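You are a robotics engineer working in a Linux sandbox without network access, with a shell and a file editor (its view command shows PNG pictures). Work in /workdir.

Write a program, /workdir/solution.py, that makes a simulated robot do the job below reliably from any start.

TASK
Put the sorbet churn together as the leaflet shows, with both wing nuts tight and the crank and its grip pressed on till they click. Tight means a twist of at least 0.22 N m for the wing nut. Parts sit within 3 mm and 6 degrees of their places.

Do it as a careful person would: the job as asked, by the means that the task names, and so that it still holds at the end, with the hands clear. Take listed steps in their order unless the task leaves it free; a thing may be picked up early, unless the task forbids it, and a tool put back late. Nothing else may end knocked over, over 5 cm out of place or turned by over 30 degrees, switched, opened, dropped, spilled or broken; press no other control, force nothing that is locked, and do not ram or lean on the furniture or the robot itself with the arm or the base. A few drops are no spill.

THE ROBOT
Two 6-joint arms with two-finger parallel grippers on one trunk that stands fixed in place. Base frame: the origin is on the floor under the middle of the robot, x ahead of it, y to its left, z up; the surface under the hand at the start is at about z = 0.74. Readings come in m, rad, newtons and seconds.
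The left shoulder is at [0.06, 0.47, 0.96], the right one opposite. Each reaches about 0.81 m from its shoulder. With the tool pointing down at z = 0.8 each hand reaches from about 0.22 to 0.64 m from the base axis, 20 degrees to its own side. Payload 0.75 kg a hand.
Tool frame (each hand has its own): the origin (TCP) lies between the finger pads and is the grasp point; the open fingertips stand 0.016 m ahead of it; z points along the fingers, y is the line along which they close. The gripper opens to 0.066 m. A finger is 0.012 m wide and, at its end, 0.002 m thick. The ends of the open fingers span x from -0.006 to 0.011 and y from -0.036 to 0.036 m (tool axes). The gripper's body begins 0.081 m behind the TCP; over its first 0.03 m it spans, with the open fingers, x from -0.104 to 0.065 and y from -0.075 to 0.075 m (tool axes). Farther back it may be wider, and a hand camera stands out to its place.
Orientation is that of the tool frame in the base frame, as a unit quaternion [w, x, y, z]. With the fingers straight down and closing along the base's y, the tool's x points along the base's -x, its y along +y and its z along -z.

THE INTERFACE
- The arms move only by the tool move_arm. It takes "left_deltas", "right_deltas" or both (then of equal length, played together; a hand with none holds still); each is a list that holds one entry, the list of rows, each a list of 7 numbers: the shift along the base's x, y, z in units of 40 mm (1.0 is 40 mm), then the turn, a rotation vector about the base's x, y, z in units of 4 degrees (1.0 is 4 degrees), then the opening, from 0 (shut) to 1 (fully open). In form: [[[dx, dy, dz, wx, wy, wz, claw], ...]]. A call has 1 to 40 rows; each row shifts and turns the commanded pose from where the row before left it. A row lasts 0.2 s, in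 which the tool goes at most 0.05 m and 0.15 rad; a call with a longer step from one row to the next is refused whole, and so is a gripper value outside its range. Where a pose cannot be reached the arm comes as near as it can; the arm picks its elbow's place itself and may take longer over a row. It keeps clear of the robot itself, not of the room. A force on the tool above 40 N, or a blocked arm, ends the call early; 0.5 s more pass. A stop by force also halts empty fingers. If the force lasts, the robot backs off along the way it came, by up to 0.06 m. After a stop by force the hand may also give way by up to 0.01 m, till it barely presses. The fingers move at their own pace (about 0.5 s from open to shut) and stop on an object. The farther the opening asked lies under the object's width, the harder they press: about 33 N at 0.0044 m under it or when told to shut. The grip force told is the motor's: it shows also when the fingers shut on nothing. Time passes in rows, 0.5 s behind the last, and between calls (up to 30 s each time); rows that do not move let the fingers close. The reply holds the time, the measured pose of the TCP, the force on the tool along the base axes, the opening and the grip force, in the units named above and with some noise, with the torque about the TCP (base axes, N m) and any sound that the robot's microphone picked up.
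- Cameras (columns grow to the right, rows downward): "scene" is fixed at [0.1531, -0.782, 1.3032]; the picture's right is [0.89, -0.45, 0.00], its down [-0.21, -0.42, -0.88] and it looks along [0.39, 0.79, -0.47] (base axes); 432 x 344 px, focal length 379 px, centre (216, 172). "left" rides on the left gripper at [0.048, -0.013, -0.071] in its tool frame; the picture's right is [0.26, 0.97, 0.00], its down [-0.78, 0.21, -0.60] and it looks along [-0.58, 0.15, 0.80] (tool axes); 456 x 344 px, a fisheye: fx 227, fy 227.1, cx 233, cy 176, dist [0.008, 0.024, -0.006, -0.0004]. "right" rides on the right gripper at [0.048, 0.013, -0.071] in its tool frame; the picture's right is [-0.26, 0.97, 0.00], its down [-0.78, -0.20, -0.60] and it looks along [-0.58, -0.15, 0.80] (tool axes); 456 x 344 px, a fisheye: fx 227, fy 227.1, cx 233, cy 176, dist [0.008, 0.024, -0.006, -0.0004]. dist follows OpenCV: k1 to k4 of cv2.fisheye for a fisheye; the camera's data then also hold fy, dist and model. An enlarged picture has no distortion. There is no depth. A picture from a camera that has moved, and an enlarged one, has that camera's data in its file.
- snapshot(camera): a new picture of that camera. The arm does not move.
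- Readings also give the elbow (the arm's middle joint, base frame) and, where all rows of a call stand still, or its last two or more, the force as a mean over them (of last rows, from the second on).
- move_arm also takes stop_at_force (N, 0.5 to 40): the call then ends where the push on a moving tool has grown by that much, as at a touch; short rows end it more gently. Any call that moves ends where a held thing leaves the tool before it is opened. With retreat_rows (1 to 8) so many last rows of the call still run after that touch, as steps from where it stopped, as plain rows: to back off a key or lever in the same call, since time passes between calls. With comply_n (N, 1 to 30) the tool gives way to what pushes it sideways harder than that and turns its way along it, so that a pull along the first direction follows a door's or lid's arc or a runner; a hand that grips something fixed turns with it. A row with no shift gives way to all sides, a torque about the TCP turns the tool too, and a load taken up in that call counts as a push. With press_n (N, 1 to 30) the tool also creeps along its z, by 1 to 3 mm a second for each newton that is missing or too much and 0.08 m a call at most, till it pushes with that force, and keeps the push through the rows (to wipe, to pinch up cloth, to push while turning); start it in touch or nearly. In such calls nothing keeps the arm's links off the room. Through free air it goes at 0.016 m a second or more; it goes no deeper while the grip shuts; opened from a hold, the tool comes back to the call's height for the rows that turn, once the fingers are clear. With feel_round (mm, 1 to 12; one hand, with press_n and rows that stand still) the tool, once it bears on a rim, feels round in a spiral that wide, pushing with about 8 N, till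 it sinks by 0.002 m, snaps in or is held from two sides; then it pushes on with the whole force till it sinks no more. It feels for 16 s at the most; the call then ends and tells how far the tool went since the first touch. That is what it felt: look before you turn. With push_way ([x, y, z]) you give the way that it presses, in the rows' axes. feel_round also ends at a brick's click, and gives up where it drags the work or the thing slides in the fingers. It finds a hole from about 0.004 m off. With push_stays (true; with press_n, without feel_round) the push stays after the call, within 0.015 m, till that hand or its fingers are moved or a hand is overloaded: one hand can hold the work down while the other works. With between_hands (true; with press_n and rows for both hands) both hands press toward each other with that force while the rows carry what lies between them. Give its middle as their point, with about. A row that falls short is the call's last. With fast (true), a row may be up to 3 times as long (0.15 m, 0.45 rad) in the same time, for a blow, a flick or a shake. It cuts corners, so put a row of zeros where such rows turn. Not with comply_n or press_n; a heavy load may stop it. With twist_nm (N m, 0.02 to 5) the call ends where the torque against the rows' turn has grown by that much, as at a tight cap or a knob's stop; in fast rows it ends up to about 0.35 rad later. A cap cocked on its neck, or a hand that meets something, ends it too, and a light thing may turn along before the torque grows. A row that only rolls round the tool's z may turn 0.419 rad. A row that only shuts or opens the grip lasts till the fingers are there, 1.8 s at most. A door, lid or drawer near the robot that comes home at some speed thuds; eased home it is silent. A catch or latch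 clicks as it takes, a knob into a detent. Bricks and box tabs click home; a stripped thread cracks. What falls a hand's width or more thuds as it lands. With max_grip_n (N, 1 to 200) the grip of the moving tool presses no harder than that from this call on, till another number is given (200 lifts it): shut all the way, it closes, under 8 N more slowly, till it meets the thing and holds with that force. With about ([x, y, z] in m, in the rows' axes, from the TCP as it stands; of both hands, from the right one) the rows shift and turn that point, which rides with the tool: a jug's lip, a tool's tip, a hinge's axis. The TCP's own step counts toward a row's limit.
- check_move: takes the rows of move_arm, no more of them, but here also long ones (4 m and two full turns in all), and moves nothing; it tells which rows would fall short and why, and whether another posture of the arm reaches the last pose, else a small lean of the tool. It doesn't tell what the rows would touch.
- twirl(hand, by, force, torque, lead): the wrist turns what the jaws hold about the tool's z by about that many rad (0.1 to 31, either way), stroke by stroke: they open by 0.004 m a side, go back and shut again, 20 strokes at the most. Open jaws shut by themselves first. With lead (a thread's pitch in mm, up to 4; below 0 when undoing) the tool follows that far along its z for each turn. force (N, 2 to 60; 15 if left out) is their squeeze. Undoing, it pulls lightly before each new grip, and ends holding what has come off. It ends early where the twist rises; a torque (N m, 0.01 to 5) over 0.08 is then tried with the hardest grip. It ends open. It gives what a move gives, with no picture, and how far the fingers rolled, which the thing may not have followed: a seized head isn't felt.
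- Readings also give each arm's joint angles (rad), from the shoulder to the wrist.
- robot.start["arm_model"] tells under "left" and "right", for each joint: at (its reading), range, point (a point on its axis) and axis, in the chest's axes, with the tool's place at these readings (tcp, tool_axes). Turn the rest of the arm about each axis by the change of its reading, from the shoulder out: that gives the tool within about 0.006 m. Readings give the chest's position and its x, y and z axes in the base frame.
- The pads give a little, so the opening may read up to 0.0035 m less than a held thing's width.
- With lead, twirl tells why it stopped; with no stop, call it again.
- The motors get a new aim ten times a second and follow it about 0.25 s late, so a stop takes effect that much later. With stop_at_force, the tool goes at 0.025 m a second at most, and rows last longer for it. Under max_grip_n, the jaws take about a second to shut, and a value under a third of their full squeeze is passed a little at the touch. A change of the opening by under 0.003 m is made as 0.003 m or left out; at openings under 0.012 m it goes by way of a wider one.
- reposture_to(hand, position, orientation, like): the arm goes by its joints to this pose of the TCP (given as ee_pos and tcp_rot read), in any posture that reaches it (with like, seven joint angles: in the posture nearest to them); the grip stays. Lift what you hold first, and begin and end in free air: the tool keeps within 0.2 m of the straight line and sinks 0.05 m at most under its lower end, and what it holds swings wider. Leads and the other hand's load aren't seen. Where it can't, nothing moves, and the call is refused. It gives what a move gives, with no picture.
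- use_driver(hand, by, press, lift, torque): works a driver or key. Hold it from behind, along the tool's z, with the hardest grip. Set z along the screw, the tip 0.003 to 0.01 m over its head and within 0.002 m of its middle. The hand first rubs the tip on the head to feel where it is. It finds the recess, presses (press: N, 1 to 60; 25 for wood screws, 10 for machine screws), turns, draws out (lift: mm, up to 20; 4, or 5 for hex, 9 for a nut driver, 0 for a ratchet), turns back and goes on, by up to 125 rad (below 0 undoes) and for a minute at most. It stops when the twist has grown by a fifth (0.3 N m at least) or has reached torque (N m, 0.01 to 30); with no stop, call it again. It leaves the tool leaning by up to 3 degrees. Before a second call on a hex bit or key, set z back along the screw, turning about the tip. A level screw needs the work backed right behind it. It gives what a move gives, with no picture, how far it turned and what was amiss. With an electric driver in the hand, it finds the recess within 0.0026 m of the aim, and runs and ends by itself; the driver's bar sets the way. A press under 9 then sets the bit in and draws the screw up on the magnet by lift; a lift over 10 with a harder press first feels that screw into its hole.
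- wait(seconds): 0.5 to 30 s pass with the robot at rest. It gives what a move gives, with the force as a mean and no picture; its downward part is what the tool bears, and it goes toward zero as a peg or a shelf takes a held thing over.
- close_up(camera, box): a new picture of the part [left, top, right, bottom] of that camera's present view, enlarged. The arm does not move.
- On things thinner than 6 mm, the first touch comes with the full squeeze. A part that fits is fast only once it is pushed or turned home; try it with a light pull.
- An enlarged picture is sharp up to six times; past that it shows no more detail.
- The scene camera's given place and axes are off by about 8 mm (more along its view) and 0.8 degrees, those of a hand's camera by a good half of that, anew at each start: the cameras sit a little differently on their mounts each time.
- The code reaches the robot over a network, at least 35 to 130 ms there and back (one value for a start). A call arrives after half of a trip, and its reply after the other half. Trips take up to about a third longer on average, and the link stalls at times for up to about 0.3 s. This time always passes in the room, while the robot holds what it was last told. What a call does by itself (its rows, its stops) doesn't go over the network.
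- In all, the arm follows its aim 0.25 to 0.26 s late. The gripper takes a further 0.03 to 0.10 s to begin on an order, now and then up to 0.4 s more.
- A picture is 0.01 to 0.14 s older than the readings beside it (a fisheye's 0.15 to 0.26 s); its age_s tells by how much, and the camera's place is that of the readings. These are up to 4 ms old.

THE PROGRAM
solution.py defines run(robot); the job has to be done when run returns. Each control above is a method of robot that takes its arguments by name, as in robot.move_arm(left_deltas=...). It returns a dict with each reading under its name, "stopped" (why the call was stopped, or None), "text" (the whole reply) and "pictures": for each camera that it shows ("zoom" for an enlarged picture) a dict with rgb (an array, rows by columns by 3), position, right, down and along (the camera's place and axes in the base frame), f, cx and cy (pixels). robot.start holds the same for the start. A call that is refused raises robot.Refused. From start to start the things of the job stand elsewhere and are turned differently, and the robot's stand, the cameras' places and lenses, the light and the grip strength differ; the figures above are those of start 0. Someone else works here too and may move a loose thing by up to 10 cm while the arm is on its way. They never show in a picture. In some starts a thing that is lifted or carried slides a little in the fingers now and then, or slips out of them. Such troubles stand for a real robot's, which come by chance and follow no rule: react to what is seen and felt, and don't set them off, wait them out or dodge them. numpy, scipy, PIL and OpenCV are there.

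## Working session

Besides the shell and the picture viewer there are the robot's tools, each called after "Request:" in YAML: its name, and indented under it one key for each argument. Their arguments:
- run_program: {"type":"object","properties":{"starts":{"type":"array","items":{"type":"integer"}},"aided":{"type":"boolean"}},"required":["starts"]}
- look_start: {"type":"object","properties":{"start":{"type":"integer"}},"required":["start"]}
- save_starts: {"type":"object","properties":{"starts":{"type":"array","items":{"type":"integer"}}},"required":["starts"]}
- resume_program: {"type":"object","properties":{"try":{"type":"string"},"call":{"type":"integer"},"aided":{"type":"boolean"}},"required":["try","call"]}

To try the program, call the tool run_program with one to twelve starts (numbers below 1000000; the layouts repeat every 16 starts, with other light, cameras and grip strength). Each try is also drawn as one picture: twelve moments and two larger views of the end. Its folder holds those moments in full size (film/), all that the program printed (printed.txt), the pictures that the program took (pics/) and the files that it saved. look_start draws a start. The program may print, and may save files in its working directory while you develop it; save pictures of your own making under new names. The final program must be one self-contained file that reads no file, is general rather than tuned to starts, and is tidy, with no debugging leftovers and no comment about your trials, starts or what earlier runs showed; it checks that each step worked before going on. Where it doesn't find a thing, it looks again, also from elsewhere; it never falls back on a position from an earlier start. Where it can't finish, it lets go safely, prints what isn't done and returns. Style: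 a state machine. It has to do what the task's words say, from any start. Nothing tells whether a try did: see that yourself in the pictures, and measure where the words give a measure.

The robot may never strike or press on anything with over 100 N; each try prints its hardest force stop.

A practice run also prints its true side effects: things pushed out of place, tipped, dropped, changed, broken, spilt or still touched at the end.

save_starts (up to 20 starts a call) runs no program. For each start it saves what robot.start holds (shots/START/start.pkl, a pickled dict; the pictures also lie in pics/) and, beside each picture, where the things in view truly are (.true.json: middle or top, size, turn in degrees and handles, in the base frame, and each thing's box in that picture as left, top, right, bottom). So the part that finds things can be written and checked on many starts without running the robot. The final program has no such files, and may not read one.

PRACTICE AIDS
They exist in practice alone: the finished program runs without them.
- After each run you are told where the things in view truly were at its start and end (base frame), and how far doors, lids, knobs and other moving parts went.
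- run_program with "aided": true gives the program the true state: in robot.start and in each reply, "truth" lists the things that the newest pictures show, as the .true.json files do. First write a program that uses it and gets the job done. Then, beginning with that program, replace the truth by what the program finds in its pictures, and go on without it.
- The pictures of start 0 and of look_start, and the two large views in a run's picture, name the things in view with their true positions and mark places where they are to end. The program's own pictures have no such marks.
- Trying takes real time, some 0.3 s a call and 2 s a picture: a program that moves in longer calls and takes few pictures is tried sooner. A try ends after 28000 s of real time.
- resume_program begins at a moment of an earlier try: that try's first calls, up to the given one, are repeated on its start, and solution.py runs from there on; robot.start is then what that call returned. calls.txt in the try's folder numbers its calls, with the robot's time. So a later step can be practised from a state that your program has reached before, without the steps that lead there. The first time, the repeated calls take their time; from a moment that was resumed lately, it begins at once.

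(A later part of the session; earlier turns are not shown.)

```bash
cd /workdir; wc -l src/*.py; cat src/a_geometry.py src/d_arm.py
```

```text
   152 src/a_geometry.py
   279 src/b_shapes.py
   316 src/c_vision.py
   204 src/d_arm.py
   212 src/e_plan.py
   265 src/f_bench.py
   266 src/g_hands.py
   427 src/h_churn.py
   186 src/i_job.py
  2307 total
"""Puts the sorbet churn together.

The hand cameras first calibrate the arms on the tub and find the parts. The tub is drawn to where the right hand
can stand upright over both studs. Then each part is picked up, measured in the fingers, lined up by sight, set in
its place and checked. `Job` at the end of the file is the state machine; lengths are metres unless marked mm.
"""
import collections
import itertools

import cv2
import numpy as np
from scipy.linalg import block_diag
from scipy.optimize import least_squares
from scipy.spatial import ConvexHull
from scipy.spatial.transform import Rotation

cv2.setNumThreads(1)
MM, DEG = 1e-3, np.pi / 180
TABLE = .74
UP = np.array([0., 0., 1.])
HANDS = ('right', 'left')


class Trouble(Exception):
    """A step that did not work as it should."""


# ---------------------------------------------------------------------------------------------------- geometry

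def norm(v):
    return np.linalg.norm(v, axis=-1)


def unit(v):
    return v / (norm(v)[..., None] + 1e-12)


def wrap(angle, period=2 * np.pi):
    return (angle + period / 2) % period - period / 2


def both(size):
    return -size, size


def frame(R=np.eye(3), p=(0, 0, 0)):
    R, p = np.asarray(R, float), np.asarray(p, float)
    M = np.zeros(np.broadcast_shapes(R.shape[:-2], p.shape[:-1]) + (4, 4))
    M[..., :3, :3], M[..., :3, 3], M[..., 3, 3] = R, p, 1
    return M


def shift(x=0., y=0., z=0.):
    return frame(p=np.stack(np.broadcast_arrays(x, y, z), -1))


def turn(axis, angle):
    """Frames turned about the x, y or z axis."""
    i, j = {'x': (1, 2), 'y': (2, 0), 'z': (0, 1)}[axis]
    M = np.tile(np.eye(4), np.shape(angle) + (1, 1))
    M[..., i, i] = M[..., j, j] = np.cos(angle)
    M[..., j, i], M[..., i, j] = np.sin(angle), -np.sin(angle)
    return M


def inv(M):
    R = np.swapaxes(M[..., :3, :3], -1, -2)
    return frame(R, -(R @ M[..., :3, 3:])[..., 0])


def move(M, points):
    """The points carried by each of the frames."""
    points = np.asarray(points, float)
    offset = M[..., :3, 3] if points.ndim == 1 else M[..., None, :3, 3]
    return points @ np.swapaxes(M[..., :3, :3], -1, -2) + offset


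def nudged(M, step):
    """M shifted by step[:3] and turned about its own origin by step[3:], both in the outer frame's axes."""
    return frame(Rotation.from_rotvec(step[3:]).as_matrix() @ M[:3, :3], M[:3, 3] + step[:3])


def offset(A, B):
    """The step that nudges A into B."""
    R, way = B[..., :3, :3] @ np.swapaxes(A[..., :3, :3], -1, -2), B[..., :3, 3] - A[..., :3, 3]
    return np.concatenate([way, Rotation.from_matrix(R.reshape(-1, 3, 3)).as_rotvec().reshape(way.shape)], -1)


def raised(M, height):
    return shift(z=height) @ M


def backed(tool, length):
    return tool @ shift(z=-length)


def flat(M):
    """The pose that stands upright on the table under M."""
    return shift(*M[:2, 3], TABLE) @ turn('z', heading(M[:, 0]))


def upright(M):
    """The pose that stands upright where M stands."""
    return raised(flat(M), M[2, 3] - TABLE)


def heading(v):
    return np.arctan2(v[..., 1], v[..., 0])


def slant(v):
    """The angle between a direction and straight up."""
    return np.arccos(np.clip(unit(v)[..., 2], -1, 1))


# -------------------------------------------------------------------------------------------------- kinematics

SHOULDER = {'left': np.array([.06, .47, .96]), 'right': np.array([.06, -.47, .96])}
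SIDE = {'left': -1, 'right': 1}
ELBOW, FOREARM, WRIST = (.05955, .3), .3, .1998
Q_LOW = np.array([-2.9, -1.7, .55, -2.4, .08, -2.95])
Q_HIGH = np.array([2.9, 1.21, 2.95, 2.4, 2.05, 2.95])
DOWN = turn('y', np.pi)


def links(hand, q):
    """The frames of the upper arm, the forearm and the tool for joint angles q."""
    q, s = np.moveaxis(q, -1, 0), SIDE[hand]
    upper = frame(p=SHOULDER[hand]) @ turn('z', s * q[0]) @ turn('y', q[1])
    fore = upper @ shift(ELBOW[0], 0, ELBOW[1]) @ turn('y', q[2])
    wrist = fore @ shift(z=FOREARM) @ turn('z', s * q[3]) @ turn('y', q[4])
    return upper, fore, wrist @ turn('z', s * q[5]) @ shift(z=WRIST)


def forward(hand, q):
    return links(hand, q)[2]


def inverse(hand, M):
    """Joint angles for tool poses; a pose out of reach gives a stretched elbow, which `within` rejects."""
    w = M[..., :3, 3] - WRIST * M[..., :3, 2] - SHOULDER[hand]
    upper, bend = np.hypot(*ELBOW), np.arctan2(*ELBOW)
    e = np.arccos(np.clip((norm(w) ** 2 - upper ** 2 - FOREARM ** 2) / (2 * upper * FOREARM), -1, 1))
    lift = slant(w) - np.arctan2(FOREARM * np.sin(e), upper + FOREARM * np.cos(e))
    W = turn('y', -lift - e) @ turn('z', -heading(w)) @ M
    s = SIDE[hand]
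    return np.stack([s * heading(w), lift - bend, e + bend, s * heading(W[..., 2]), slant(W[..., :3, 2]),
                     s * np.arctan2(W[..., 2, 1], -W[..., 2, 0])], -1)


def within(q, spare=0.):
    return np.all((q > Q_LOW + spare) & (q < Q_HIGH - spare), -1)


# -------------------------------------------------------------------------------------------------------- arms

SAG = 6 * MM


class Stop(Trouble):
    """The robot has ended a move early."""


class Refusal(Trouble):
    """The robot has not begun a move."""


class Arm:
    """One arm with its gripper and camera. Its poses are true ones: the calibration is applied to all readings."""

    def __init__(self, robot, hand):
        self.robot, self.hand, self.claw, self.spread, self.at_rest = robot, hand, 1., OPEN, False
        self.note(robot.start)
        self.aim, self.lead, self.slop, self.load = self.read, np.zeros(6), np.ones(6), None
        self.first_picture = robot.start['pictures'][hand]
        self.calibration = Calibration(hand, inv(self.read) @ camera_pose(self.first_picture))
        self.gain = white_balance(self.first_picture)

    def note(self, reply):
        self.read = frame(Rotation.from_quat(np.roll(reply[self.hand + '_tcp_rot'], -1)).as_matrix(),
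                          reply[self.hand + '_ee_pos'])
        self.gap, self.force = reply[self.hand + '_finger_gap'], np.array(reply[self.hand + '_wrist_force'])
        return reply

    @property
    def q(self):
        return inverse(self.hand, self.read) + self.calibration.errors[:6]

    @property
    def tool(self):
        return self.calibration.true(self.read)

    def wrist(self, tool=None):
        """How far the wrist is rolled about the tool's z: now, or at other poses."""
        return SIDE[self.hand] * inverse(self.hand, self.tool if tool is None else tool)[..., 5]

    def reading(self, q):
        """What the tool's pose reads at true joint angles."""
        return forward(self.hand, q - self.calibration.errors[:6])

    def backlash(self, q):
        """How far each joint's aim has to lead it before its friction lets it move; slop is learnt in short moves."""
        reach = ELBOW[0] * np.cos(q[1]) + ELBOW[1] * np.sin(q[1]) + FOREARM * np.sin(q[1] + q[2])
        return np.array([.15, 1.8 * max(reach, .1), .37, .14, .19, .13]) * DEG * self.slop

    def play(self, aims, longest=.14, **options):
        """Commands one aim after the other, in rows that turn by `longest` rad at the most; returns the last reply."""
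        steps = offset(np.concatenate([[self.aim], aims[:-1]]), aims)
        shares = 1 + np.maximum(norm(steps[:, :3]) / .047, norm(steps[:, 3:]) / longest).astype(int)
        steps = np.repeat(steps / shares[:, None], shares, 0) / ([.04] * 3 + [4 * DEG] * 3)
        rows, self.at_rest = np.c_[steps, np.full(len(steps), self.claw)].round(5).tolist(), False
        for k in range(0, len(rows), 40):
            try:
                reply = self.note(self.robot.move_arm(**{self.hand + '_deltas': [rows[k:k + 40]]}, **options))
            except self.robot.Refused as refusal:
                raise Refusal(f'a move was refused: {refusal}')
            self.aim = self.read
            if reply['stopped']:
                break
        else:
            self.aim = aims[-1]
        if self.load and not self.load.fills(self.gap):
            raise Trouble(f'the {self.load.part.name} has slipped out of the fingers')
        if reply['stopped'] and not options:
            raise Stop(f'the {self.hand} arm stopped: {reply["stopped"]}')
        return reply

    def follow(self, path, speed, **options):
        """Runs smoothly along joint angles that lie close together, at up to `speed` m a second.

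        The aim leads each joint by its backlash, and keeps whatever bias it has besides.
        """
        poses = self.reading(path)
        steps = offset(poses[:-1], poses[1:])
        length = np.r_[0, np.cumsum(np.maximum(norm(steps[:, :3]), .3 * norm(steps[:, 3:])) + 1e-9)]
        rows = int(length[-1] / (.2 * speed)) + 1
        pace = np.minimum(1, np.minimum(np.arange(1, rows + 3), np.arange(rows + 2, 0, -1)) / 3) if rows > 2 else np.ones(rows)
        done = np.cumsum(pace) / pace.sum()
        marks = np.transpose([np.interp(np.r_[0, done] * length[-1], length, column) for column in path.T])
        bias, aims = offset(self.reading(path[0] + self.lead), self.aim), []
        for before, q in zip(marks, marks[1:]):
            self.lead = np.clip(self.lead + 4 * (q - before), *both(self.backlash(q)))
            aims.append(nudged(self.reading(q + self.lead), bias))
        return self.play(np.array(aims), **options)

    def line(self, pose, speed=.08, **options):
        """Shifts the aim by the straight way from where the tool is to pose."""
        start = self.tool
        way = offset(start, pose)
        path = inverse(self.hand, np.array([nudged(start, k * way) for k in np.linspace(0, 1, 12)]))
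        if not within(path[-1], -.12):
            raise Trouble(f'the {self.hand} arm does not reach')
        before = self.lead
        reply = self.follow(path, speed, **options)
        wanted, moved, play = path[-1] - path[0], self.q - path[0], self.backlash(self.q)
        if norm(way[:3]) < .012 and self.force[2] < 8 and not options:
            excess = (moved - wanted) * np.sign(wanted) * (abs(self.lead - before) > play)
            self.slop = np.clip(self.slop * np.clip(1 - .25 * excess / play, .75, 1.1), .3, 1.3)
        lead = np.where(abs(moved) < .15 * DEG, self.lead + wanted - moved, np.sign(moved))
        self.lead = np.clip(np.where(abs(path - path[0]).max(0) > .5 * DEG, self.lead, lead), *both(self.backlash(self.q)))
        return reply

    def miss(self, pose, point=(0, 0, 0)):
        """The step from the tool's pose to `pose`, told at a point of the tool."""
        return offset(self.tool @ shift(*point), pose @ shift(*point))

    def reach(self, pose):
        """Goes straight to a pose, where nothing should be in the way."""
        self.line(pose)
        if self.force[2] > 12 and self.miss(pose)[2] < -4.5 * MM:
            raise Trouble(f'something is in the way of the {self.hand} hand')

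    def settle(self, pose, point=(0, 0, 0), close=.5 * MM):
        """Corrects till a point of the tool is close to where it lies at pose; each try asks a little less."""
        for allowed in close * np.arange(1, 3, .2):
            miss = self.miss(pose, point)
            if norm(miss[:2]) < allowed and abs(miss[2]) < max(2 * MM, allowed) and norm(miss[3:]) < 18 * allowed:
                break
            self.reach(pose)

    def is_free(self):
        """Notes that nothing touches the arm, which tells where its aim lies."""
        self.aim = frame(self.aim[:3, :3], self.reading(self.q + self.lead)[:3, 3] + UP * SAG)

    def rise(self, height):
        """Goes straight up, as far as the arm can."""
        poses = raised(self.tool, np.linspace(0, height, 12))
        reached = int(np.cumprod(within(inverse(self.hand, poses[1:]), -.1)).sum())
        if reached:
            self.line(poses[reached])

    def relax(self):
        """Brings the aim back to the tool, so that the arm no longer pushes."""
        self.lead = np.zeros(6)
        self.play(frame(self.aim[:3, :3], np.linspace(self.aim[:3, 3], self.read[:3, 3] + UP * SAG, 6)))

    def press(self, force, **options):
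        """Pushes straight down with that force."""
        return self.play(np.array([self.aim] * 5), press_n=force, push_way=[0, 0, -1], **options)

    def ease(self):
        """Lifts the aim after a press, till the arm no longer pushes."""
        for _ in range(8):
            if self.force[2] > 5:
                self.play(np.array([raised(self.aim, (self.force[2] + 3) * .4 * MM)] * 2))
        self.is_free()

    def roll(self, angle, step=.41, **options):
        """Turns the wrist alone, by `step` rad a row at the most."""
        aims = self.aim @ turn('z', np.linspace(0, angle, int(abs(angle) / step) + 2)[1:])
        try:
            return self.play(aims, .415, **options)
        except Refusal:
            return self.play(aims, **options)

    def spin(self, angle):
        """Rolls the free hand. If it tips in half a turn, that tells how the aim's axis really lies."""
        axis = self.read[:3, 2]
        self.roll(angle)
        if abs(abs(angle) - np.pi) < .8:
            self.aim = nudged(self.aim, np.r_[0, 0, 0, np.cross(axis, self.read[:3, 2]) / 2])

    def grip(self, gap):
        self.claw = min(gap / OPEN, 1.)
        self.play(np.array([self.aim]))

    def unload(self):
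        """Notes that the held part stays where it is now, and returns it."""
        load, self.load = self.load, None
        load.part.put(self.tool @ load.pose)
        return load.part

    def look(self, points=None):
        """A picture of the whole view, or enlarged round the points."""
        if not self.at_rest:
            self.note(self.robot.wait(seconds=.5))
            self.at_rest = True
        if points is None:
            return self.posed(self.robot.snapshot(camera=self.hand)['pictures'][self.hand])
        view = self.posed(self.first_picture)
        uv = view.project(points)
        uv = uv[view.shows(points)]
        if not len(uv) or np.ptp(uv, axis=0).max() > 210:
            return self.look()
        half = max(38, np.ptp(uv, axis=0).max() * .55 + 8)
        middle = np.clip((uv.min(0) + uv.max(0)) / 2, half, view.size - half)
        corners = [int(v) for v in np.r_[middle - half, middle + half]]
        return self.posed(self.robot.close_up(camera=self.hand, box=corners)['pictures']['zoom'])

    def posed(self, data):
        return self.repose(Picture(data, self.gain), self.read, self.gap)

    def repose(self, picture, read, gap):
        tool = self.calibration.true(read)
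        picture.pose, picture.fingers, picture.taken = tool @ self.calibration.mount, fingers(tool, gap), (read, gap)
        return picture
```

```bash
cd /workdir; cat src/e_plan.py src/f_bench.py
```

```text
# ---------------------------------------------------------------------------------------------------- planning

HOVER, OPENING, REGRASP = .055, 16 * MM, 2.5


def lattice(xs, ys, zs, step):
    """Points on the faces of a box (mm)."""
    axes = [np.linspace(a, b, int((b - a) / step) + 2) for a, b in (xs, ys, zs)]
    points = np.array(list(itertools.product(*axes)))
    return points[((points == points.min(0)) | (points == points.max(0))).any(1)] * MM


def thinned(points, step):
    return points[np.unique(np.floor(points / step), axis=0, return_index=True)[1]]


def spread_out(points, count, first=0):
    """The numbers of some points that lie far from each other."""
    chosen = [first]
    while len(chosen) < min(count, len(points)):
        chosen.append(int(norm(points[:, None] - points[chosen]).min(1).argmax()))
    return chosen


FINGER_POINTS = np.r_[thinned(FINGER.points, .012), [(x * MM, y * MM, .016) for x in both(5.5) for y in (1, 3)]]
BODY_POINTS = np.concatenate([lattice(both(22), both(75), (-105, -78), 22), lattice((38, 65), both(24), (-90, -64), 25),
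                              lattice((-104, -40), both(28), (-150, -84), 30), lattice(both(40), both(36), (-235, -120), 38)])
FOREARM_POINTS = lattice(both(30), both(30), (60, 280), 60)


def hand_points(gap):
    side = FINGER_POINTS + (0, gap / 2, 0)
    return np.concatenate([side, side * (1, -1, 1), BODY_POINTS])


class Part:
    """A part and where it is. It is fast once it is screwed or clicked on, and fitted once its step is done."""

    def __init__(self, name, pose=None):
        self.name, self.kind, self.shape = name, KINDS[name], SHAPES[name]
        self.fast, self.fitted, self.failed = False, False, []
        self.put(pose)

    def put(self, pose):
        self.pose = pose
        if pose is not None:
            self.skin = np.r_[self.shape.from_above(pose, 3 * MM)[0], move(pose, self.shape.points)]

    @property
    def middle(self):
        return move(self.pose, self.shape.middle)


class Room:
    """The heights of what stands on the table, and balls round the other arm: what a hand has to keep clear of."""
    STEP, LOW, CELLS = 4 * MM, np.array([-.2, -1.]), (320, 500)
    MARGINS = ((1, 2 * MM), (2, 8 * MM), (4, 22 * MM))
    PLACES = LOW + STEP * (np.moveaxis(np.indices(CELLS), 0, -1) + .5)

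    def __init__(self, ground, skins=(), arms=()):
        self.heights, self.arms = ground.copy(), arms
        for skin in skins:
            np.maximum.at(self.heights.reshape(-1), self.cell(skin), skin[:, 2])
        self.grown = np.array([cv2.dilate(self.heights, cv2.getStructuringElement(cv2.MORPH_ELLIPSE, (2 * n + 1,) * 2))
                               + over for n, over in self.MARGINS]).reshape(len(self.MARGINS), -1)

    @classmethod
    def cell(cls, points):
        i, j = (np.clip(((points[..., k] - cls.LOW[k]) / cls.STEP).astype(int), 0, cls.CELLS[k] - 1) for k in range(2))
        return i * cls.CELLS[1] + j

    def over(self, points, margin):
        return points[..., 2] - self.grown[margin, self.cell(points)]

    def clear(self, hand, q, points, margin):
        """Whether the arm, with points that ride on its tool, is clear at each of the joint angles."""
        upper, fore, tool = links(hand, q)
        margin = np.broadcast_to(margin, len(q))[:, None]
        clear = np.ones(len(q), bool)
        for some in (points[::7], points):
            for k in np.array_split(np.flatnonzero(clear), len(q) // 1000 + 1):
                clear[k] = self.over(move(tool[k], some), margin[k]).min(1) > -2 * MM
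        k = np.flatnonzero(clear)
        arm, own = move(fore[k], FOREARM_POINTS), move(tool[k], points[::5])
        clear[k] = self.over(arm, 2).min(1) > 0
        for height in (.1, .17, .24):
            clear[k] &= norm(own - move(upper[k], (0, 0, height))[:, None]).min(1) > .065
        for other in self.arms:
            for centre, radius in self.balls(other) if other.hand != hand else ():
                clear[k] &= norm(np.concatenate([own, arm[:, ::3]], 1) - centre).min(1) > radius + .025
        return clear

    @staticmethod
    def balls(arm):
        _, fore, tool = links(arm.hand, arm.q)
        return [(move(link, np.array(point) * MM), radius * MM) for link, point, radius in (
            (tool, (0, 0, -25), 55), (tool, (0, 0, -95), 85), (tool, (-70, 0, -115), 55), (tool, (0, 0, -190), 65),
            (fore, (0, 0, 220), 55), (fore, (0, 0, 140), 55), (fore, (0, 0, 60), 55), (fore, (0, 0, 0), 65))]

    def cost(self, hand, tools, gap, rise, spare=.03):
        """How awkward each tool pose is to come to from behind and from `rise` over it; infinite if it is not."""
        q, high, behind = (inverse(hand, poses) for poses in (tools, raised(tools, rise), backed(tools, min(rise, HOVER))))
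        k = np.flatnonzero(within(np.array([q, high, behind]), spare).all(0)
                           & (np.maximum(abs(q - high), abs(q - behind)).max(1) < 1.2))
        k = k[self.clear(hand, q[k], hand_points(gap), 0)]
        k = k[self.clear(hand, behind[k], hand_points(gap), 1)]
        cost = np.full(len(q), np.inf)
        q, least = q[k], np.min([q[k], high[k], behind[k]], 0)
        cost[k] = ((slant(-tools[k, :3, 2]) / .6) ** 2 + 12 * np.maximum(1.05 - least[:, 2], 0) ** 2
                   + 8 * np.maximum(.6 - least[:, 4], 0) ** 2 + 20 * np.maximum(q[:, 1] - 1.1, 0)
                   + .1 * q[:, 3] ** 2 + .03 * q[:, 5] ** 2 + 2. * ~self.clear(hand, q, hand_points(gap + 8 * MM), 0))
        return cost

    def route(self, hand, start, goal, points, rng):
        """Joint angles from start to goal that keep clear, by way of raised postures if need be; or None."""
        ends = forward(hand, np.array([start, goal]))

        def leg(a, b):
            return np.linspace(a, b, int(abs(b - a).max() / .025) + 2)

        def free(a, b):
            q = leg(a, b)
            corners = move(forward(hand, q), points[::40])
            away = np.min([norm(corners - move(end, points[::40])).max(1) for end in ends], 0)
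            q, away = q[away > .012], away[away > .012]
            return not len(q) or self.clear(hand, q, points, np.digitize(away, (.035, .08))).all()

        def vias(q):
            lifts = np.outer(np.arange(0, 1, .12), (0, -1, .2, 0, .6, 0))
            ups = inverse(hand, raised(forward(hand, q), np.arange(.04, .25, .04)))
            loose = np.abs(rng.normal(0, .6, (25, 1))) * lifts[5] + rng.normal(0, .2, (25, 6))
            tried = np.clip(np.r_[q + lifts, ups[within(ups)], q + loose], np.minimum(Q_LOW, q), np.maximum(Q_HIGH, q))
            return [via for via in tried if free(q, via)]

        if free(start, goal):
            return leg(start, goal)
        ways = sorted(((start, a, b, goal) for a, b in itertools.product(vias(start), vias(goal))),
                      key=lambda way: norm(np.diff(way, axis=0) * (1, 1, .8, .4, .5, .2)).sum())
        for way in ways[:400]:
            if free(way[1], way[2]):
                return np.concatenate([leg(a, b) for a, b in zip(way, way[1:])])
        return None

    def vantages(self, arm, target, distance, direction, cone, rng, count=4000):
        """Joint angles from which the camera sees the target over its fingers, and how far each strays from the wish."""
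        towards = unit(direction + cone * rng.normal(0, .6, (count, 3)))
        length = distance * np.exp(rng.normal(0, .15, count))
        sight = turn('x', .07 * SIDE[arm.hand]) @ turn('y', -.3)
        tools = (frame(p=target + towards * length[:, None]) @ turn('z', heading(towards)) @ turn('y', slant(towards)) @ DOWN
                 @ turn('z', rng.uniform(-np.pi, np.pi, count)) @ inv(sight) @ shift(*-arm.calibration.mount[:3, 3]))
        q = inverse(arm.hand, tools)
        ray = target + towards[:, None] * np.arange(.03, distance * .7, .008)[:, None]
        k = np.flatnonzero(within(q, .1) & (abs(q[:, 3]) < 1.5) & (q[:, 4] > .3))
        k = k[self.clear(arm.hand, q[k], hand_points(OPEN), 2)]
        if len(k) < 10 and cone < 1:
            return self.vantages(arm, target, 1.1 * distance, direction, 1.5 * cone, rng)
        if not len(k):
            raise Trouble(f'the {arm.hand} camera has no place to look from')
        blocked = (ray[k, :, 2] < self.heights.flat[self.cell(ray[k])]).any(1)
        return q[k], (norm(towards[k] - unit(direction)) / cone) ** 2 + (np.log(length[k] / distance) / .25) ** 2 + 6 * blocked


Move = collections.namedtuple('Move', 'cost part hand grasp width pose is_goal')


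def grasp_costs(room, kind, poses, rise, wanted=True):
    """For each pose of a part, each hand and each grasp: the least cost over the part's like turns, and that turn."""
    costs = np.full((len(poses), len(HANDS), len(kind.grasps), len(kind.alike)), np.inf)
    wanted = np.broadcast_to(wanted, costs.shape[1:3])
    for (h, hand), width in itertools.product(enumerate(HANDS), np.unique(kind.widths)):
        g = np.flatnonzero(wanted[h] & (kind.widths == width))
        for k in np.array_split(np.arange(len(poses)), len(poses) * len(g) * len(kind.alike) // 20000 + 1):
            tools = poses[k, None, None] @ kind.alike @ kind.grasps[g, None]
            level = (abs(tools[..., 2, 1]) < .25) & (tools[..., 2, 2] < -.3)
            cost = np.full(level.shape, np.inf)
            cost[level] = room.cost(hand, tools[level], width + OPENING, rise)
            costs[k[:, None], h, g] = cost
    return costs.min(-1), costs.argmin(-1)


def cheapest_move(part, lift, goals, rise, stops, rooms, must_stop):
    """The first of the moves that bring a part to one of its goals, by way of stops on the table if need be.

    The rooms are those round the part, the stops and the goals.
    """
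    kind, (room, stop_room, goal_room) = part.kind, rooms
    take, take_turn = (a[0] for a in grasp_costs(room, kind, part.pose[None], lift))
    for hand, tool in part.failed:
        near = norm(offset(tool, part.pose @ kind.alike[take_turn] @ kind.grasps) * (30, 30, 30, 2, 2, 2)) < 1
        take[HANDS.index(hand)] += 2 * near[HANDS.index(hand)]
    ends, turns = grasp_costs(goal_room, kind, goals, rise, kind.fitting)
    if kind.swings:
        ends[:] = ends.min(-1, keepdims=True)
    direct, poses, first = ends.min(0), goals, ends + (np.inf if must_stop else 0)
    if (take + first).min() > 1.5 * REGRASP and np.isfinite(take).any() and not kind.swings:
        places, waste = stops()
        for wanted in (np.isfinite(take) | np.isfinite(direct), True):
            via, via_turns = grasp_costs(stop_room, kind, places, HOVER, wanted)
            onward = direct
            for _ in range(3):
                stopping = via + (REGRASP + waste + (via + onward).min((1, 2)))[:, None, None]
                onward = np.minimum(direct, stopping.min(0, initial=np.inf))
            if (take + stopping).min(initial=np.inf) < 4 * REGRASP:
                break
        poses, first, turns = np.r_[goals, places], np.r_[first, stopping], np.r_[turns, via_turns]
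    total = take + first
    p, h, g = np.unravel_index(total.argmin(), total.shape)
    start_turn = kind.alike[take_turn[h, g]]
    return Move(total.min(), part, HANDS[h], start_turn @ kind.grasps[g], kind.widths[g],
                poses[p] @ kind.alike[turns[p, h, g]] @ inv(start_turn), p < len(goals))


# ------------------------------------------------------------------------------------------------------- bench

ON_TABLE = (8, 8, .7, .2, .2, 10)
LEAST_QUALITY = {'tub': .3, 'can': .36, 'pack': .28, 'dasher': .32, 'lid': .38, 'bridge': .38, 'bush': .36, 'nut': .38,
                 'crank': .3, 'grip': .32}
POSTS = np.array(list(itertools.product((-120, -111, -102, 102, 111, 120), range(-12, 13, 4), [166]))) * MM
WHOLE_TABLE = (.1, -.72), (.92, .62)
OVERVIEW = {'right': ((.3, -.05), (.3, -.25), (.3, -.47), (.5, -.45), (.68, -.52), (.68, -.33), (.5, -.25), (.64, -.15)),
            'left': ((.33, .12), (.55, .2), (.55, .42), (.33, .38))}


class Lost(Trouble):
    """A part is not where it was."""

    def __init__(self, part):
        super().__init__(f'the {part.name} is not where it was')
        self.part = part


class Bench:
    """The arms, the table and the parts on it, with the skills of moving about and finding things."""

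    def __init__(self, robot):
        self.rng = np.random.default_rng(0)
        self.arms = {hand: Arm(robot, hand) for hand in HANDS}
        self.parts = [Part(name) for name in ('tub', 'pack', 'pack', 'pack', 'pack', 'can', 'lid', 'bridge', 'dasher',
                                              'crank', 'grip', 'bush', 'nut', 'nut')]
        self.tub = self.parts[0]
        self.bare, self.front, self.surveyed = None, .18, False
        self.ground = self.with_robot(TABLE + np.where(Room.PLACES[..., 0] > .6, .27, .21))

    @staticmethod
    def with_robot(heights):
        places = Room.PLACES
        heights = np.where((places[..., 0] < .1) & (abs(places[..., 1]) < .25), 1.6, heights)
        for shoulder in SHOULDER.values():
            heights = np.where(norm(places - shoulder[:2]) < .09, shoulder[2] + .03, heights)
        return np.float32(heights)

    def named(self, name):
        return [part for part in self.parts if part.name == name]

    def standing(self, *but):
        """The parts whose place is known and that are in no hand."""
        held = [arm.load.part for arm in self.arms.values() if arm.load]
        return [part for part in self.parts if part.pose is not None and part not in (*but, *held)]

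    def inside(self, part):
        """Whether a part stands in or on the tub."""
        return norm((part.pose - self.tub.pose)[:2, 3]) < .135 and part.skin[:, 2].min() > TABLE + .012

    def others(self, *but):
        """The (shape, pose) of all that may hide something."""
        return [(part.shape, part.pose) for part in self.standing(*but)] + [
            (arm.load.part.shape, arm.tool @ arm.load.pose) for arm in self.arms.values()
            if arm.load and arm.load.part not in but]

    def built(self, *but):
        """The tub and the parts that are fitted in it, and their shape as a whole."""
        parts, back = [part for part in self.standing(*but) if part.fitted or part is self.tub], inv(self.tub.pose)
        return parts, Shape([(colour, *(piece.moved(back @ part.pose) for piece in pieces))
                             for part in parts for colour, *pieces in part.shape.solids], 1.5 * MM)

    def room(self, *but, arms=False):
        return Room(self.ground, [part.skin for part in self.standing(*but)], list(self.arms.values()) if arms else ())

    # ---- moving

    def travel(self, arm, q, may_ask=True):
        """Goes to joint angles by a clear way; if there is none, the other arm is asked to make room."""
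        points = hand_points(arm.gap)
        if arm.load:
            points = np.r_[points, move(arm.load.pose, thinned(arm.load.part.shape.points, .01))]
        path = self.room(arms=True).route(arm.hand, arm.q, q, points, self.rng)
        if path is None and may_ask:
            self.park(self.other(arm))
            return self.travel(arm, q, False)
        if path is None:
            raise Trouble(f'the {arm.hand} arm has no clear way')
        arm.follow(path, .15 if arm.load else .19)
        arm.is_free()

    def park(self, arm):
        """Takes an arm up and out of the other's way."""
        q = inverse(arm.hand, shift(.2, -.68 * SIDE[arm.hand], 1.14) @ turn('z', -SIDE[arm.hand]) @ DOWN)
        if abs(arm.q - q)[:3].max() > .1:
            self.travel(arm, q, False)

    def other(self, arm):
        return self.arms[HANDS[1 - HANDS.index(arm.hand)]]

    def use(self, hand, point=None):
        """An arm, with the other out of its way: parked, unless it is far from the point where this one works."""
        other = self.other(self.arms[hand])
        if point is None or norm((other.tool[:3, 3] - point)[:2]) < .3 or SIDE[hand] * (point[1] - other.tool[1, 3]) > 0:
            self.park(other)
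        return self.arms[hand]

    def nearest(self, point):
        return self.use('left' if point[1] > .06 else 'right')

    def aim(self, arm, target, distance, direction=None, cone=.35):
        """Brings a camera to look at the target, by default from as nearly over it as the arm likes."""
        inward = (SHOULDER[arm.hand] - target) * (1, 1, 0)
        direction = UP + unit(inward) * max(norm(inward) - .5, 0) / .3 if direction is None else direction
        q, stray = self.room(arms=True).vantages(arm, target, distance, direction, cone, self.rng)
        self.travel(arm, q[(stray + .5 * norm((q - arm.q) * (1, 1, 1, 1, 1, .7))).argmin()])

    # ---- calibrating and finding

    def calibrate(self):
        """Finds the tub, and learns each arm's errors from views of it."""
        sightings, pictures = {arm.calibration: [] for arm in self.arms.values()}, []
        for part in self.parts:
            part.put(None)
        for calibration in sightings:
            calibration.set(np.zeros(12))
        for hand in HANDS:
            arm = self.use(hand)
            inward = np.array([-.45, -.4 * SIDE[hand], 1])
            for y in (0, -.15, .15, -.3, .3):
                if self.tub.pose is None:
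                    self.aim(arm, np.array([.52, y, TABLE + .1]), .42, inward)
                    self.sight_tub(arm, sightings)
            if self.tub.pose is None:
                raise Trouble('the tub is not to be seen')
            q, stray = self.room(arms=True).vantages(arm, self.tub.middle, .32, inward, .8, self.rng)
            q = q[stray < max(1.5, np.quantile(stray, .3))]
            q = q[spread_out(q * (1, 1, 1, 1, 1, .6), 7, norm(q - arm.q).argmin())]
            for posture in sorted(q, key=lambda posture: posture[5] * np.sign(-arm.q[5] + 1e-9)):
                self.travel(arm, posture)
                self.sight_tub(arm, sightings)
            if len(sightings[arm.calibration]) < 4:
                raise Trouble(f'the {hand} arm could not be calibrated')
            pictures += [(arm, picture) for picture in self.overview(arm)]
        for arm, picture in pictures:
            arm.repose(picture, *picture.taken).slack = doubt(picture.pose, (.7, .7, .7, .1, .1, .1))
        return [picture for _, picture in pictures]

    def spot_tub(self, shape, picture, spread):
        """The tub's rough pose in a picture, or None. Much of it looks alike at any turn, but not its green posts."""
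        def best(guesses):
            fits = [Fit(shape, guess, doubt(guess, spread), [picture], coarse=6 * MM, fine=MM) for guess in guesses]
            return max(fits, key=lambda fit: fit.quality + .15 * green(fit.pose)).pose

        def green(poses):
            return picture.has('green', move(poses, POSTS)).mean(-1)

        known = [] if self.tub.pose is None else [flat(self.tub.pose)]
        low, high = known[0][:2, 3] + np.array([[-.22], [.22]]) if known else ((.25, -.4), (.85, .4))
        found = Chart([picture], low, high).find(shape, np.eye(4), np.arange(0, np.pi, 7.5 * DEG), 1)
        guesses = known + [frame(p=k * (picture.eye - pose[:3, 3])) @ pose for _, pose in found for k in (0, -.1, .1)]
        if not guesses:
            return None
        poses = best(guesses) @ turn('z', np.arange(0, np.pi, 9 * DEG))
        pose = best(poses[np.argsort(-green(poses))[:5]])
        poses = best(pose @ turn('z', np.array((0, -9, 9)) * DEG)) @ self.tub.kind.alike
        return max(poses, key=lambda pose: sum(pose[:3, 0] @ old[:3, 0] for old in known)) if green(poses[0]) > .3 else None

    def sight_tub(self, arm, sightings):
        tub, picture, wide = self.tub, arm.look(), (10, 10, 10, 3, 3, 5)
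        pose = self.spot_tub(tub.shape, picture, wide)
        if pose is None or tub.pose is not None and pose[:3, 0] @ tub.pose[:3, 0] < .9:
            return
        fit = Fit(tub.shape, pose, doubt(pose, wide), [picture, arm.look(move(pose, tub.shape.points))], coarse=1.5 * MM)
        if fit.quality > LEAST_QUALITY['tub'] + .08:
            axes = np.kron(np.eye(2), picture.pose[:3, :3])
            spread = axes.T @ (fit.covariance + doubt(fit.pose, (.5, .5, .5, .1, .1, .1), picture.pose)) @ axes
            sightings[arm.calibration].append(
                (arm.read, inv(picture.pose) @ fit.pose, np.linalg.cholesky(np.linalg.inv(spread)).T))
            tub.put(calibrate(sightings, flat(fit.pose if tub.pose is None else tub.pose)))

    def overview(self, arm):
        pictures = []
        for place in OVERVIEW[arm.hand]:
            self.aim(arm, np.array([*place, TABLE]), .36)
            pictures.append(arm.look())
        return pictures

    def survey(self, pictures):
        """Maps the table, finds all parts on it, and takes whatever else stands there for an obstacle."""
        chart = Chart(pictures, *WHOLE_TABLE)
        cells = ((Room.PLACES - chart.low) / chart.STEP)[..., ::-1]
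        bare = cv2.remap(np.uint8(chart.bare()), np.float32(cells), None, cv2.INTER_NEAREST)
        bare = cv2.morphologyEx(bare, cv2.MORPH_OPEN, np.ones((3, 3)))
        x, y = np.moveaxis(Room.PLACES, -1, 0)
        self.bare = bare > 0
        self.hunt(chart, usual=True)
        self.search()
        footprints = np.concatenate([part.skin for part in self.standing()])
        self.front = chart.front(footprints[:, 0].min())
        self.bare &= x > self.front
        i, j = np.unravel_index(Room.cell(footprints), Room.CELLS)
        among = cv2.fillConvexPoly(np.zeros(Room.CELLS, np.uint8), cv2.convexHull(np.int32(np.c_[j, i])), 1) > 0
        unknown = np.uint8(~self.bare & ~among & (x > self.front) & (y < footprints[:, 1].max() + .1))
        for operation, size in ((cv2.MORPH_OPEN, 3), (cv2.MORPH_CLOSE, 11), (cv2.MORPH_OPEN, 10)):
            unknown = cv2.morphologyEx(unknown, operation, np.ones((size, size))) * ~among
        depth = cv2.distanceTransform(unknown, cv2.DIST_L2, 3) * Room.STEP
        self.bare = (self.bare | among) & (y < footprints[:, 1].max() + .02)
        self.ground = self.with_robot(TABLE - 2 * MM + unknown * np.minimum(.02 + 1.6 * depth, .27))
        self.surveyed = True

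    def missing(self):
        return [part for part in self.parts if part.pose is None]

    def search(self, near=None):
        """Looks for the missing parts: round a place first, then over the whole table, each time from elsewhere."""
        for whole in (False, False, True, True)[2 * (near is None):]:
            if not self.missing():
                return
            if whole:
                pictures = [picture for hand in HANDS for picture in self.overview(self.use(hand))]
            else:
                arm, pictures = self.nearest(near), []
                for _ in range(3):
                    self.aim(arm, near + (*self.rng.uniform(-.08, .08, 2), 0), .34)
                    pictures.append(arm.look())
            chart = Chart(pictures, *(WHOLE_TABLE if whole else (near[:2] - .26, near[:2] + .26)))
            for usual in (True, False):
                self.hunt(chart, usual)
        if self.missing():
            raise Trouble(f'the {self.missing()[0].name} is not to be found')

    def hunt(self, chart, usual):
        """Looks in a chart for the missing parts, resting in their usual ways or in others."""
        cells = Room.cell(chart.places())
        from_table = cv2.distanceTransform(np.uint8(~self.bare), cv2.DIST_L2, 3).flat[cells] * Room.STEP
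        for kind in dict.fromkeys(part.kind for part in self.missing()):
            wanted = [part for part in self.missing() if part.kind is kind]
            rests = kind.usual if usual else kind.rests[len(kind.usual):]
            taken = Room(np.zeros(Room.CELLS, np.float32), [part.skin for part in self.standing()]).grown[0][cells] > TABLE
            allowed = ~taken & (from_table < kind.shape.radius) & (chart.places()[..., 0] > self.front)
            found = sorted((candidate for rest in rests
                            for candidate in chart.find(kind.shape, rest, kind.yaws(rest), len(wanted) + 3, allowed)),
                           key=lambda candidate: -candidate[0])
            tried = []
            for place in (move(pose, kind.shape.middle) for _, pose in found):
                if wanted and len(tried) < len(wanted) + 4 and all(norm(place - other) > .025 for other in tried):
                    tried.append(place)
                    fit = self.confirm(kind, place, chart.pictures)
                    known = [part.middle for part in self.standing() if part.kind is kind]
                    if fit and all(norm(move(fit.pose, kind.shape.middle) - other) > .018 for other in known):
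                        wanted.pop().put(fit.pose)

    def confirm(self, kind, place, pictures):
        """The fit of a part near a place, if it is there: a small part is looked at from close by."""
        size = kind.shape.radius
        if size < .058:
            arm = self.nearest(place)
            self.aim(arm, place, .27)
            pictures = [arm.look(place + lattice(*[both(size / MM)] * 2, both(10), 30))]
        else:
            pictures = sorted((p for p in pictures if p.shows(place[None])[0]), key=lambda p: slant(p.eye - place))[:4]
        chart, fits = Chart(pictures, place[:2] - size - .04, place[:2] + size + .04), []
        near = norm(chart.places() - place[:2]) < .03
        for k, rest in enumerate(kind.rests):
            for _, pose in chart.find(kind.shape, rest, kind.yaws(rest), 1, near):
                spot = frame(p=(pose @ inv(rest))[:3, 3])
                for guess in (pose, spot @ turn('z', np.pi) @ inv(spot) @ pose)[:1 + (abs(rest[2, 2]) < .9)]:
                    fit = Fit(kind.shape, guess, doubt(guess, ON_TABLE), pictures, self.others())
                    fits.append((fit.quality * (1 if k < len(kind.usual) else .8), fit))
        quality, fit = max(fits, key=lambda pair: pair[0], default=(0, None))
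        return fit if quality > LEAST_QUALITY[kind.name] else None
```

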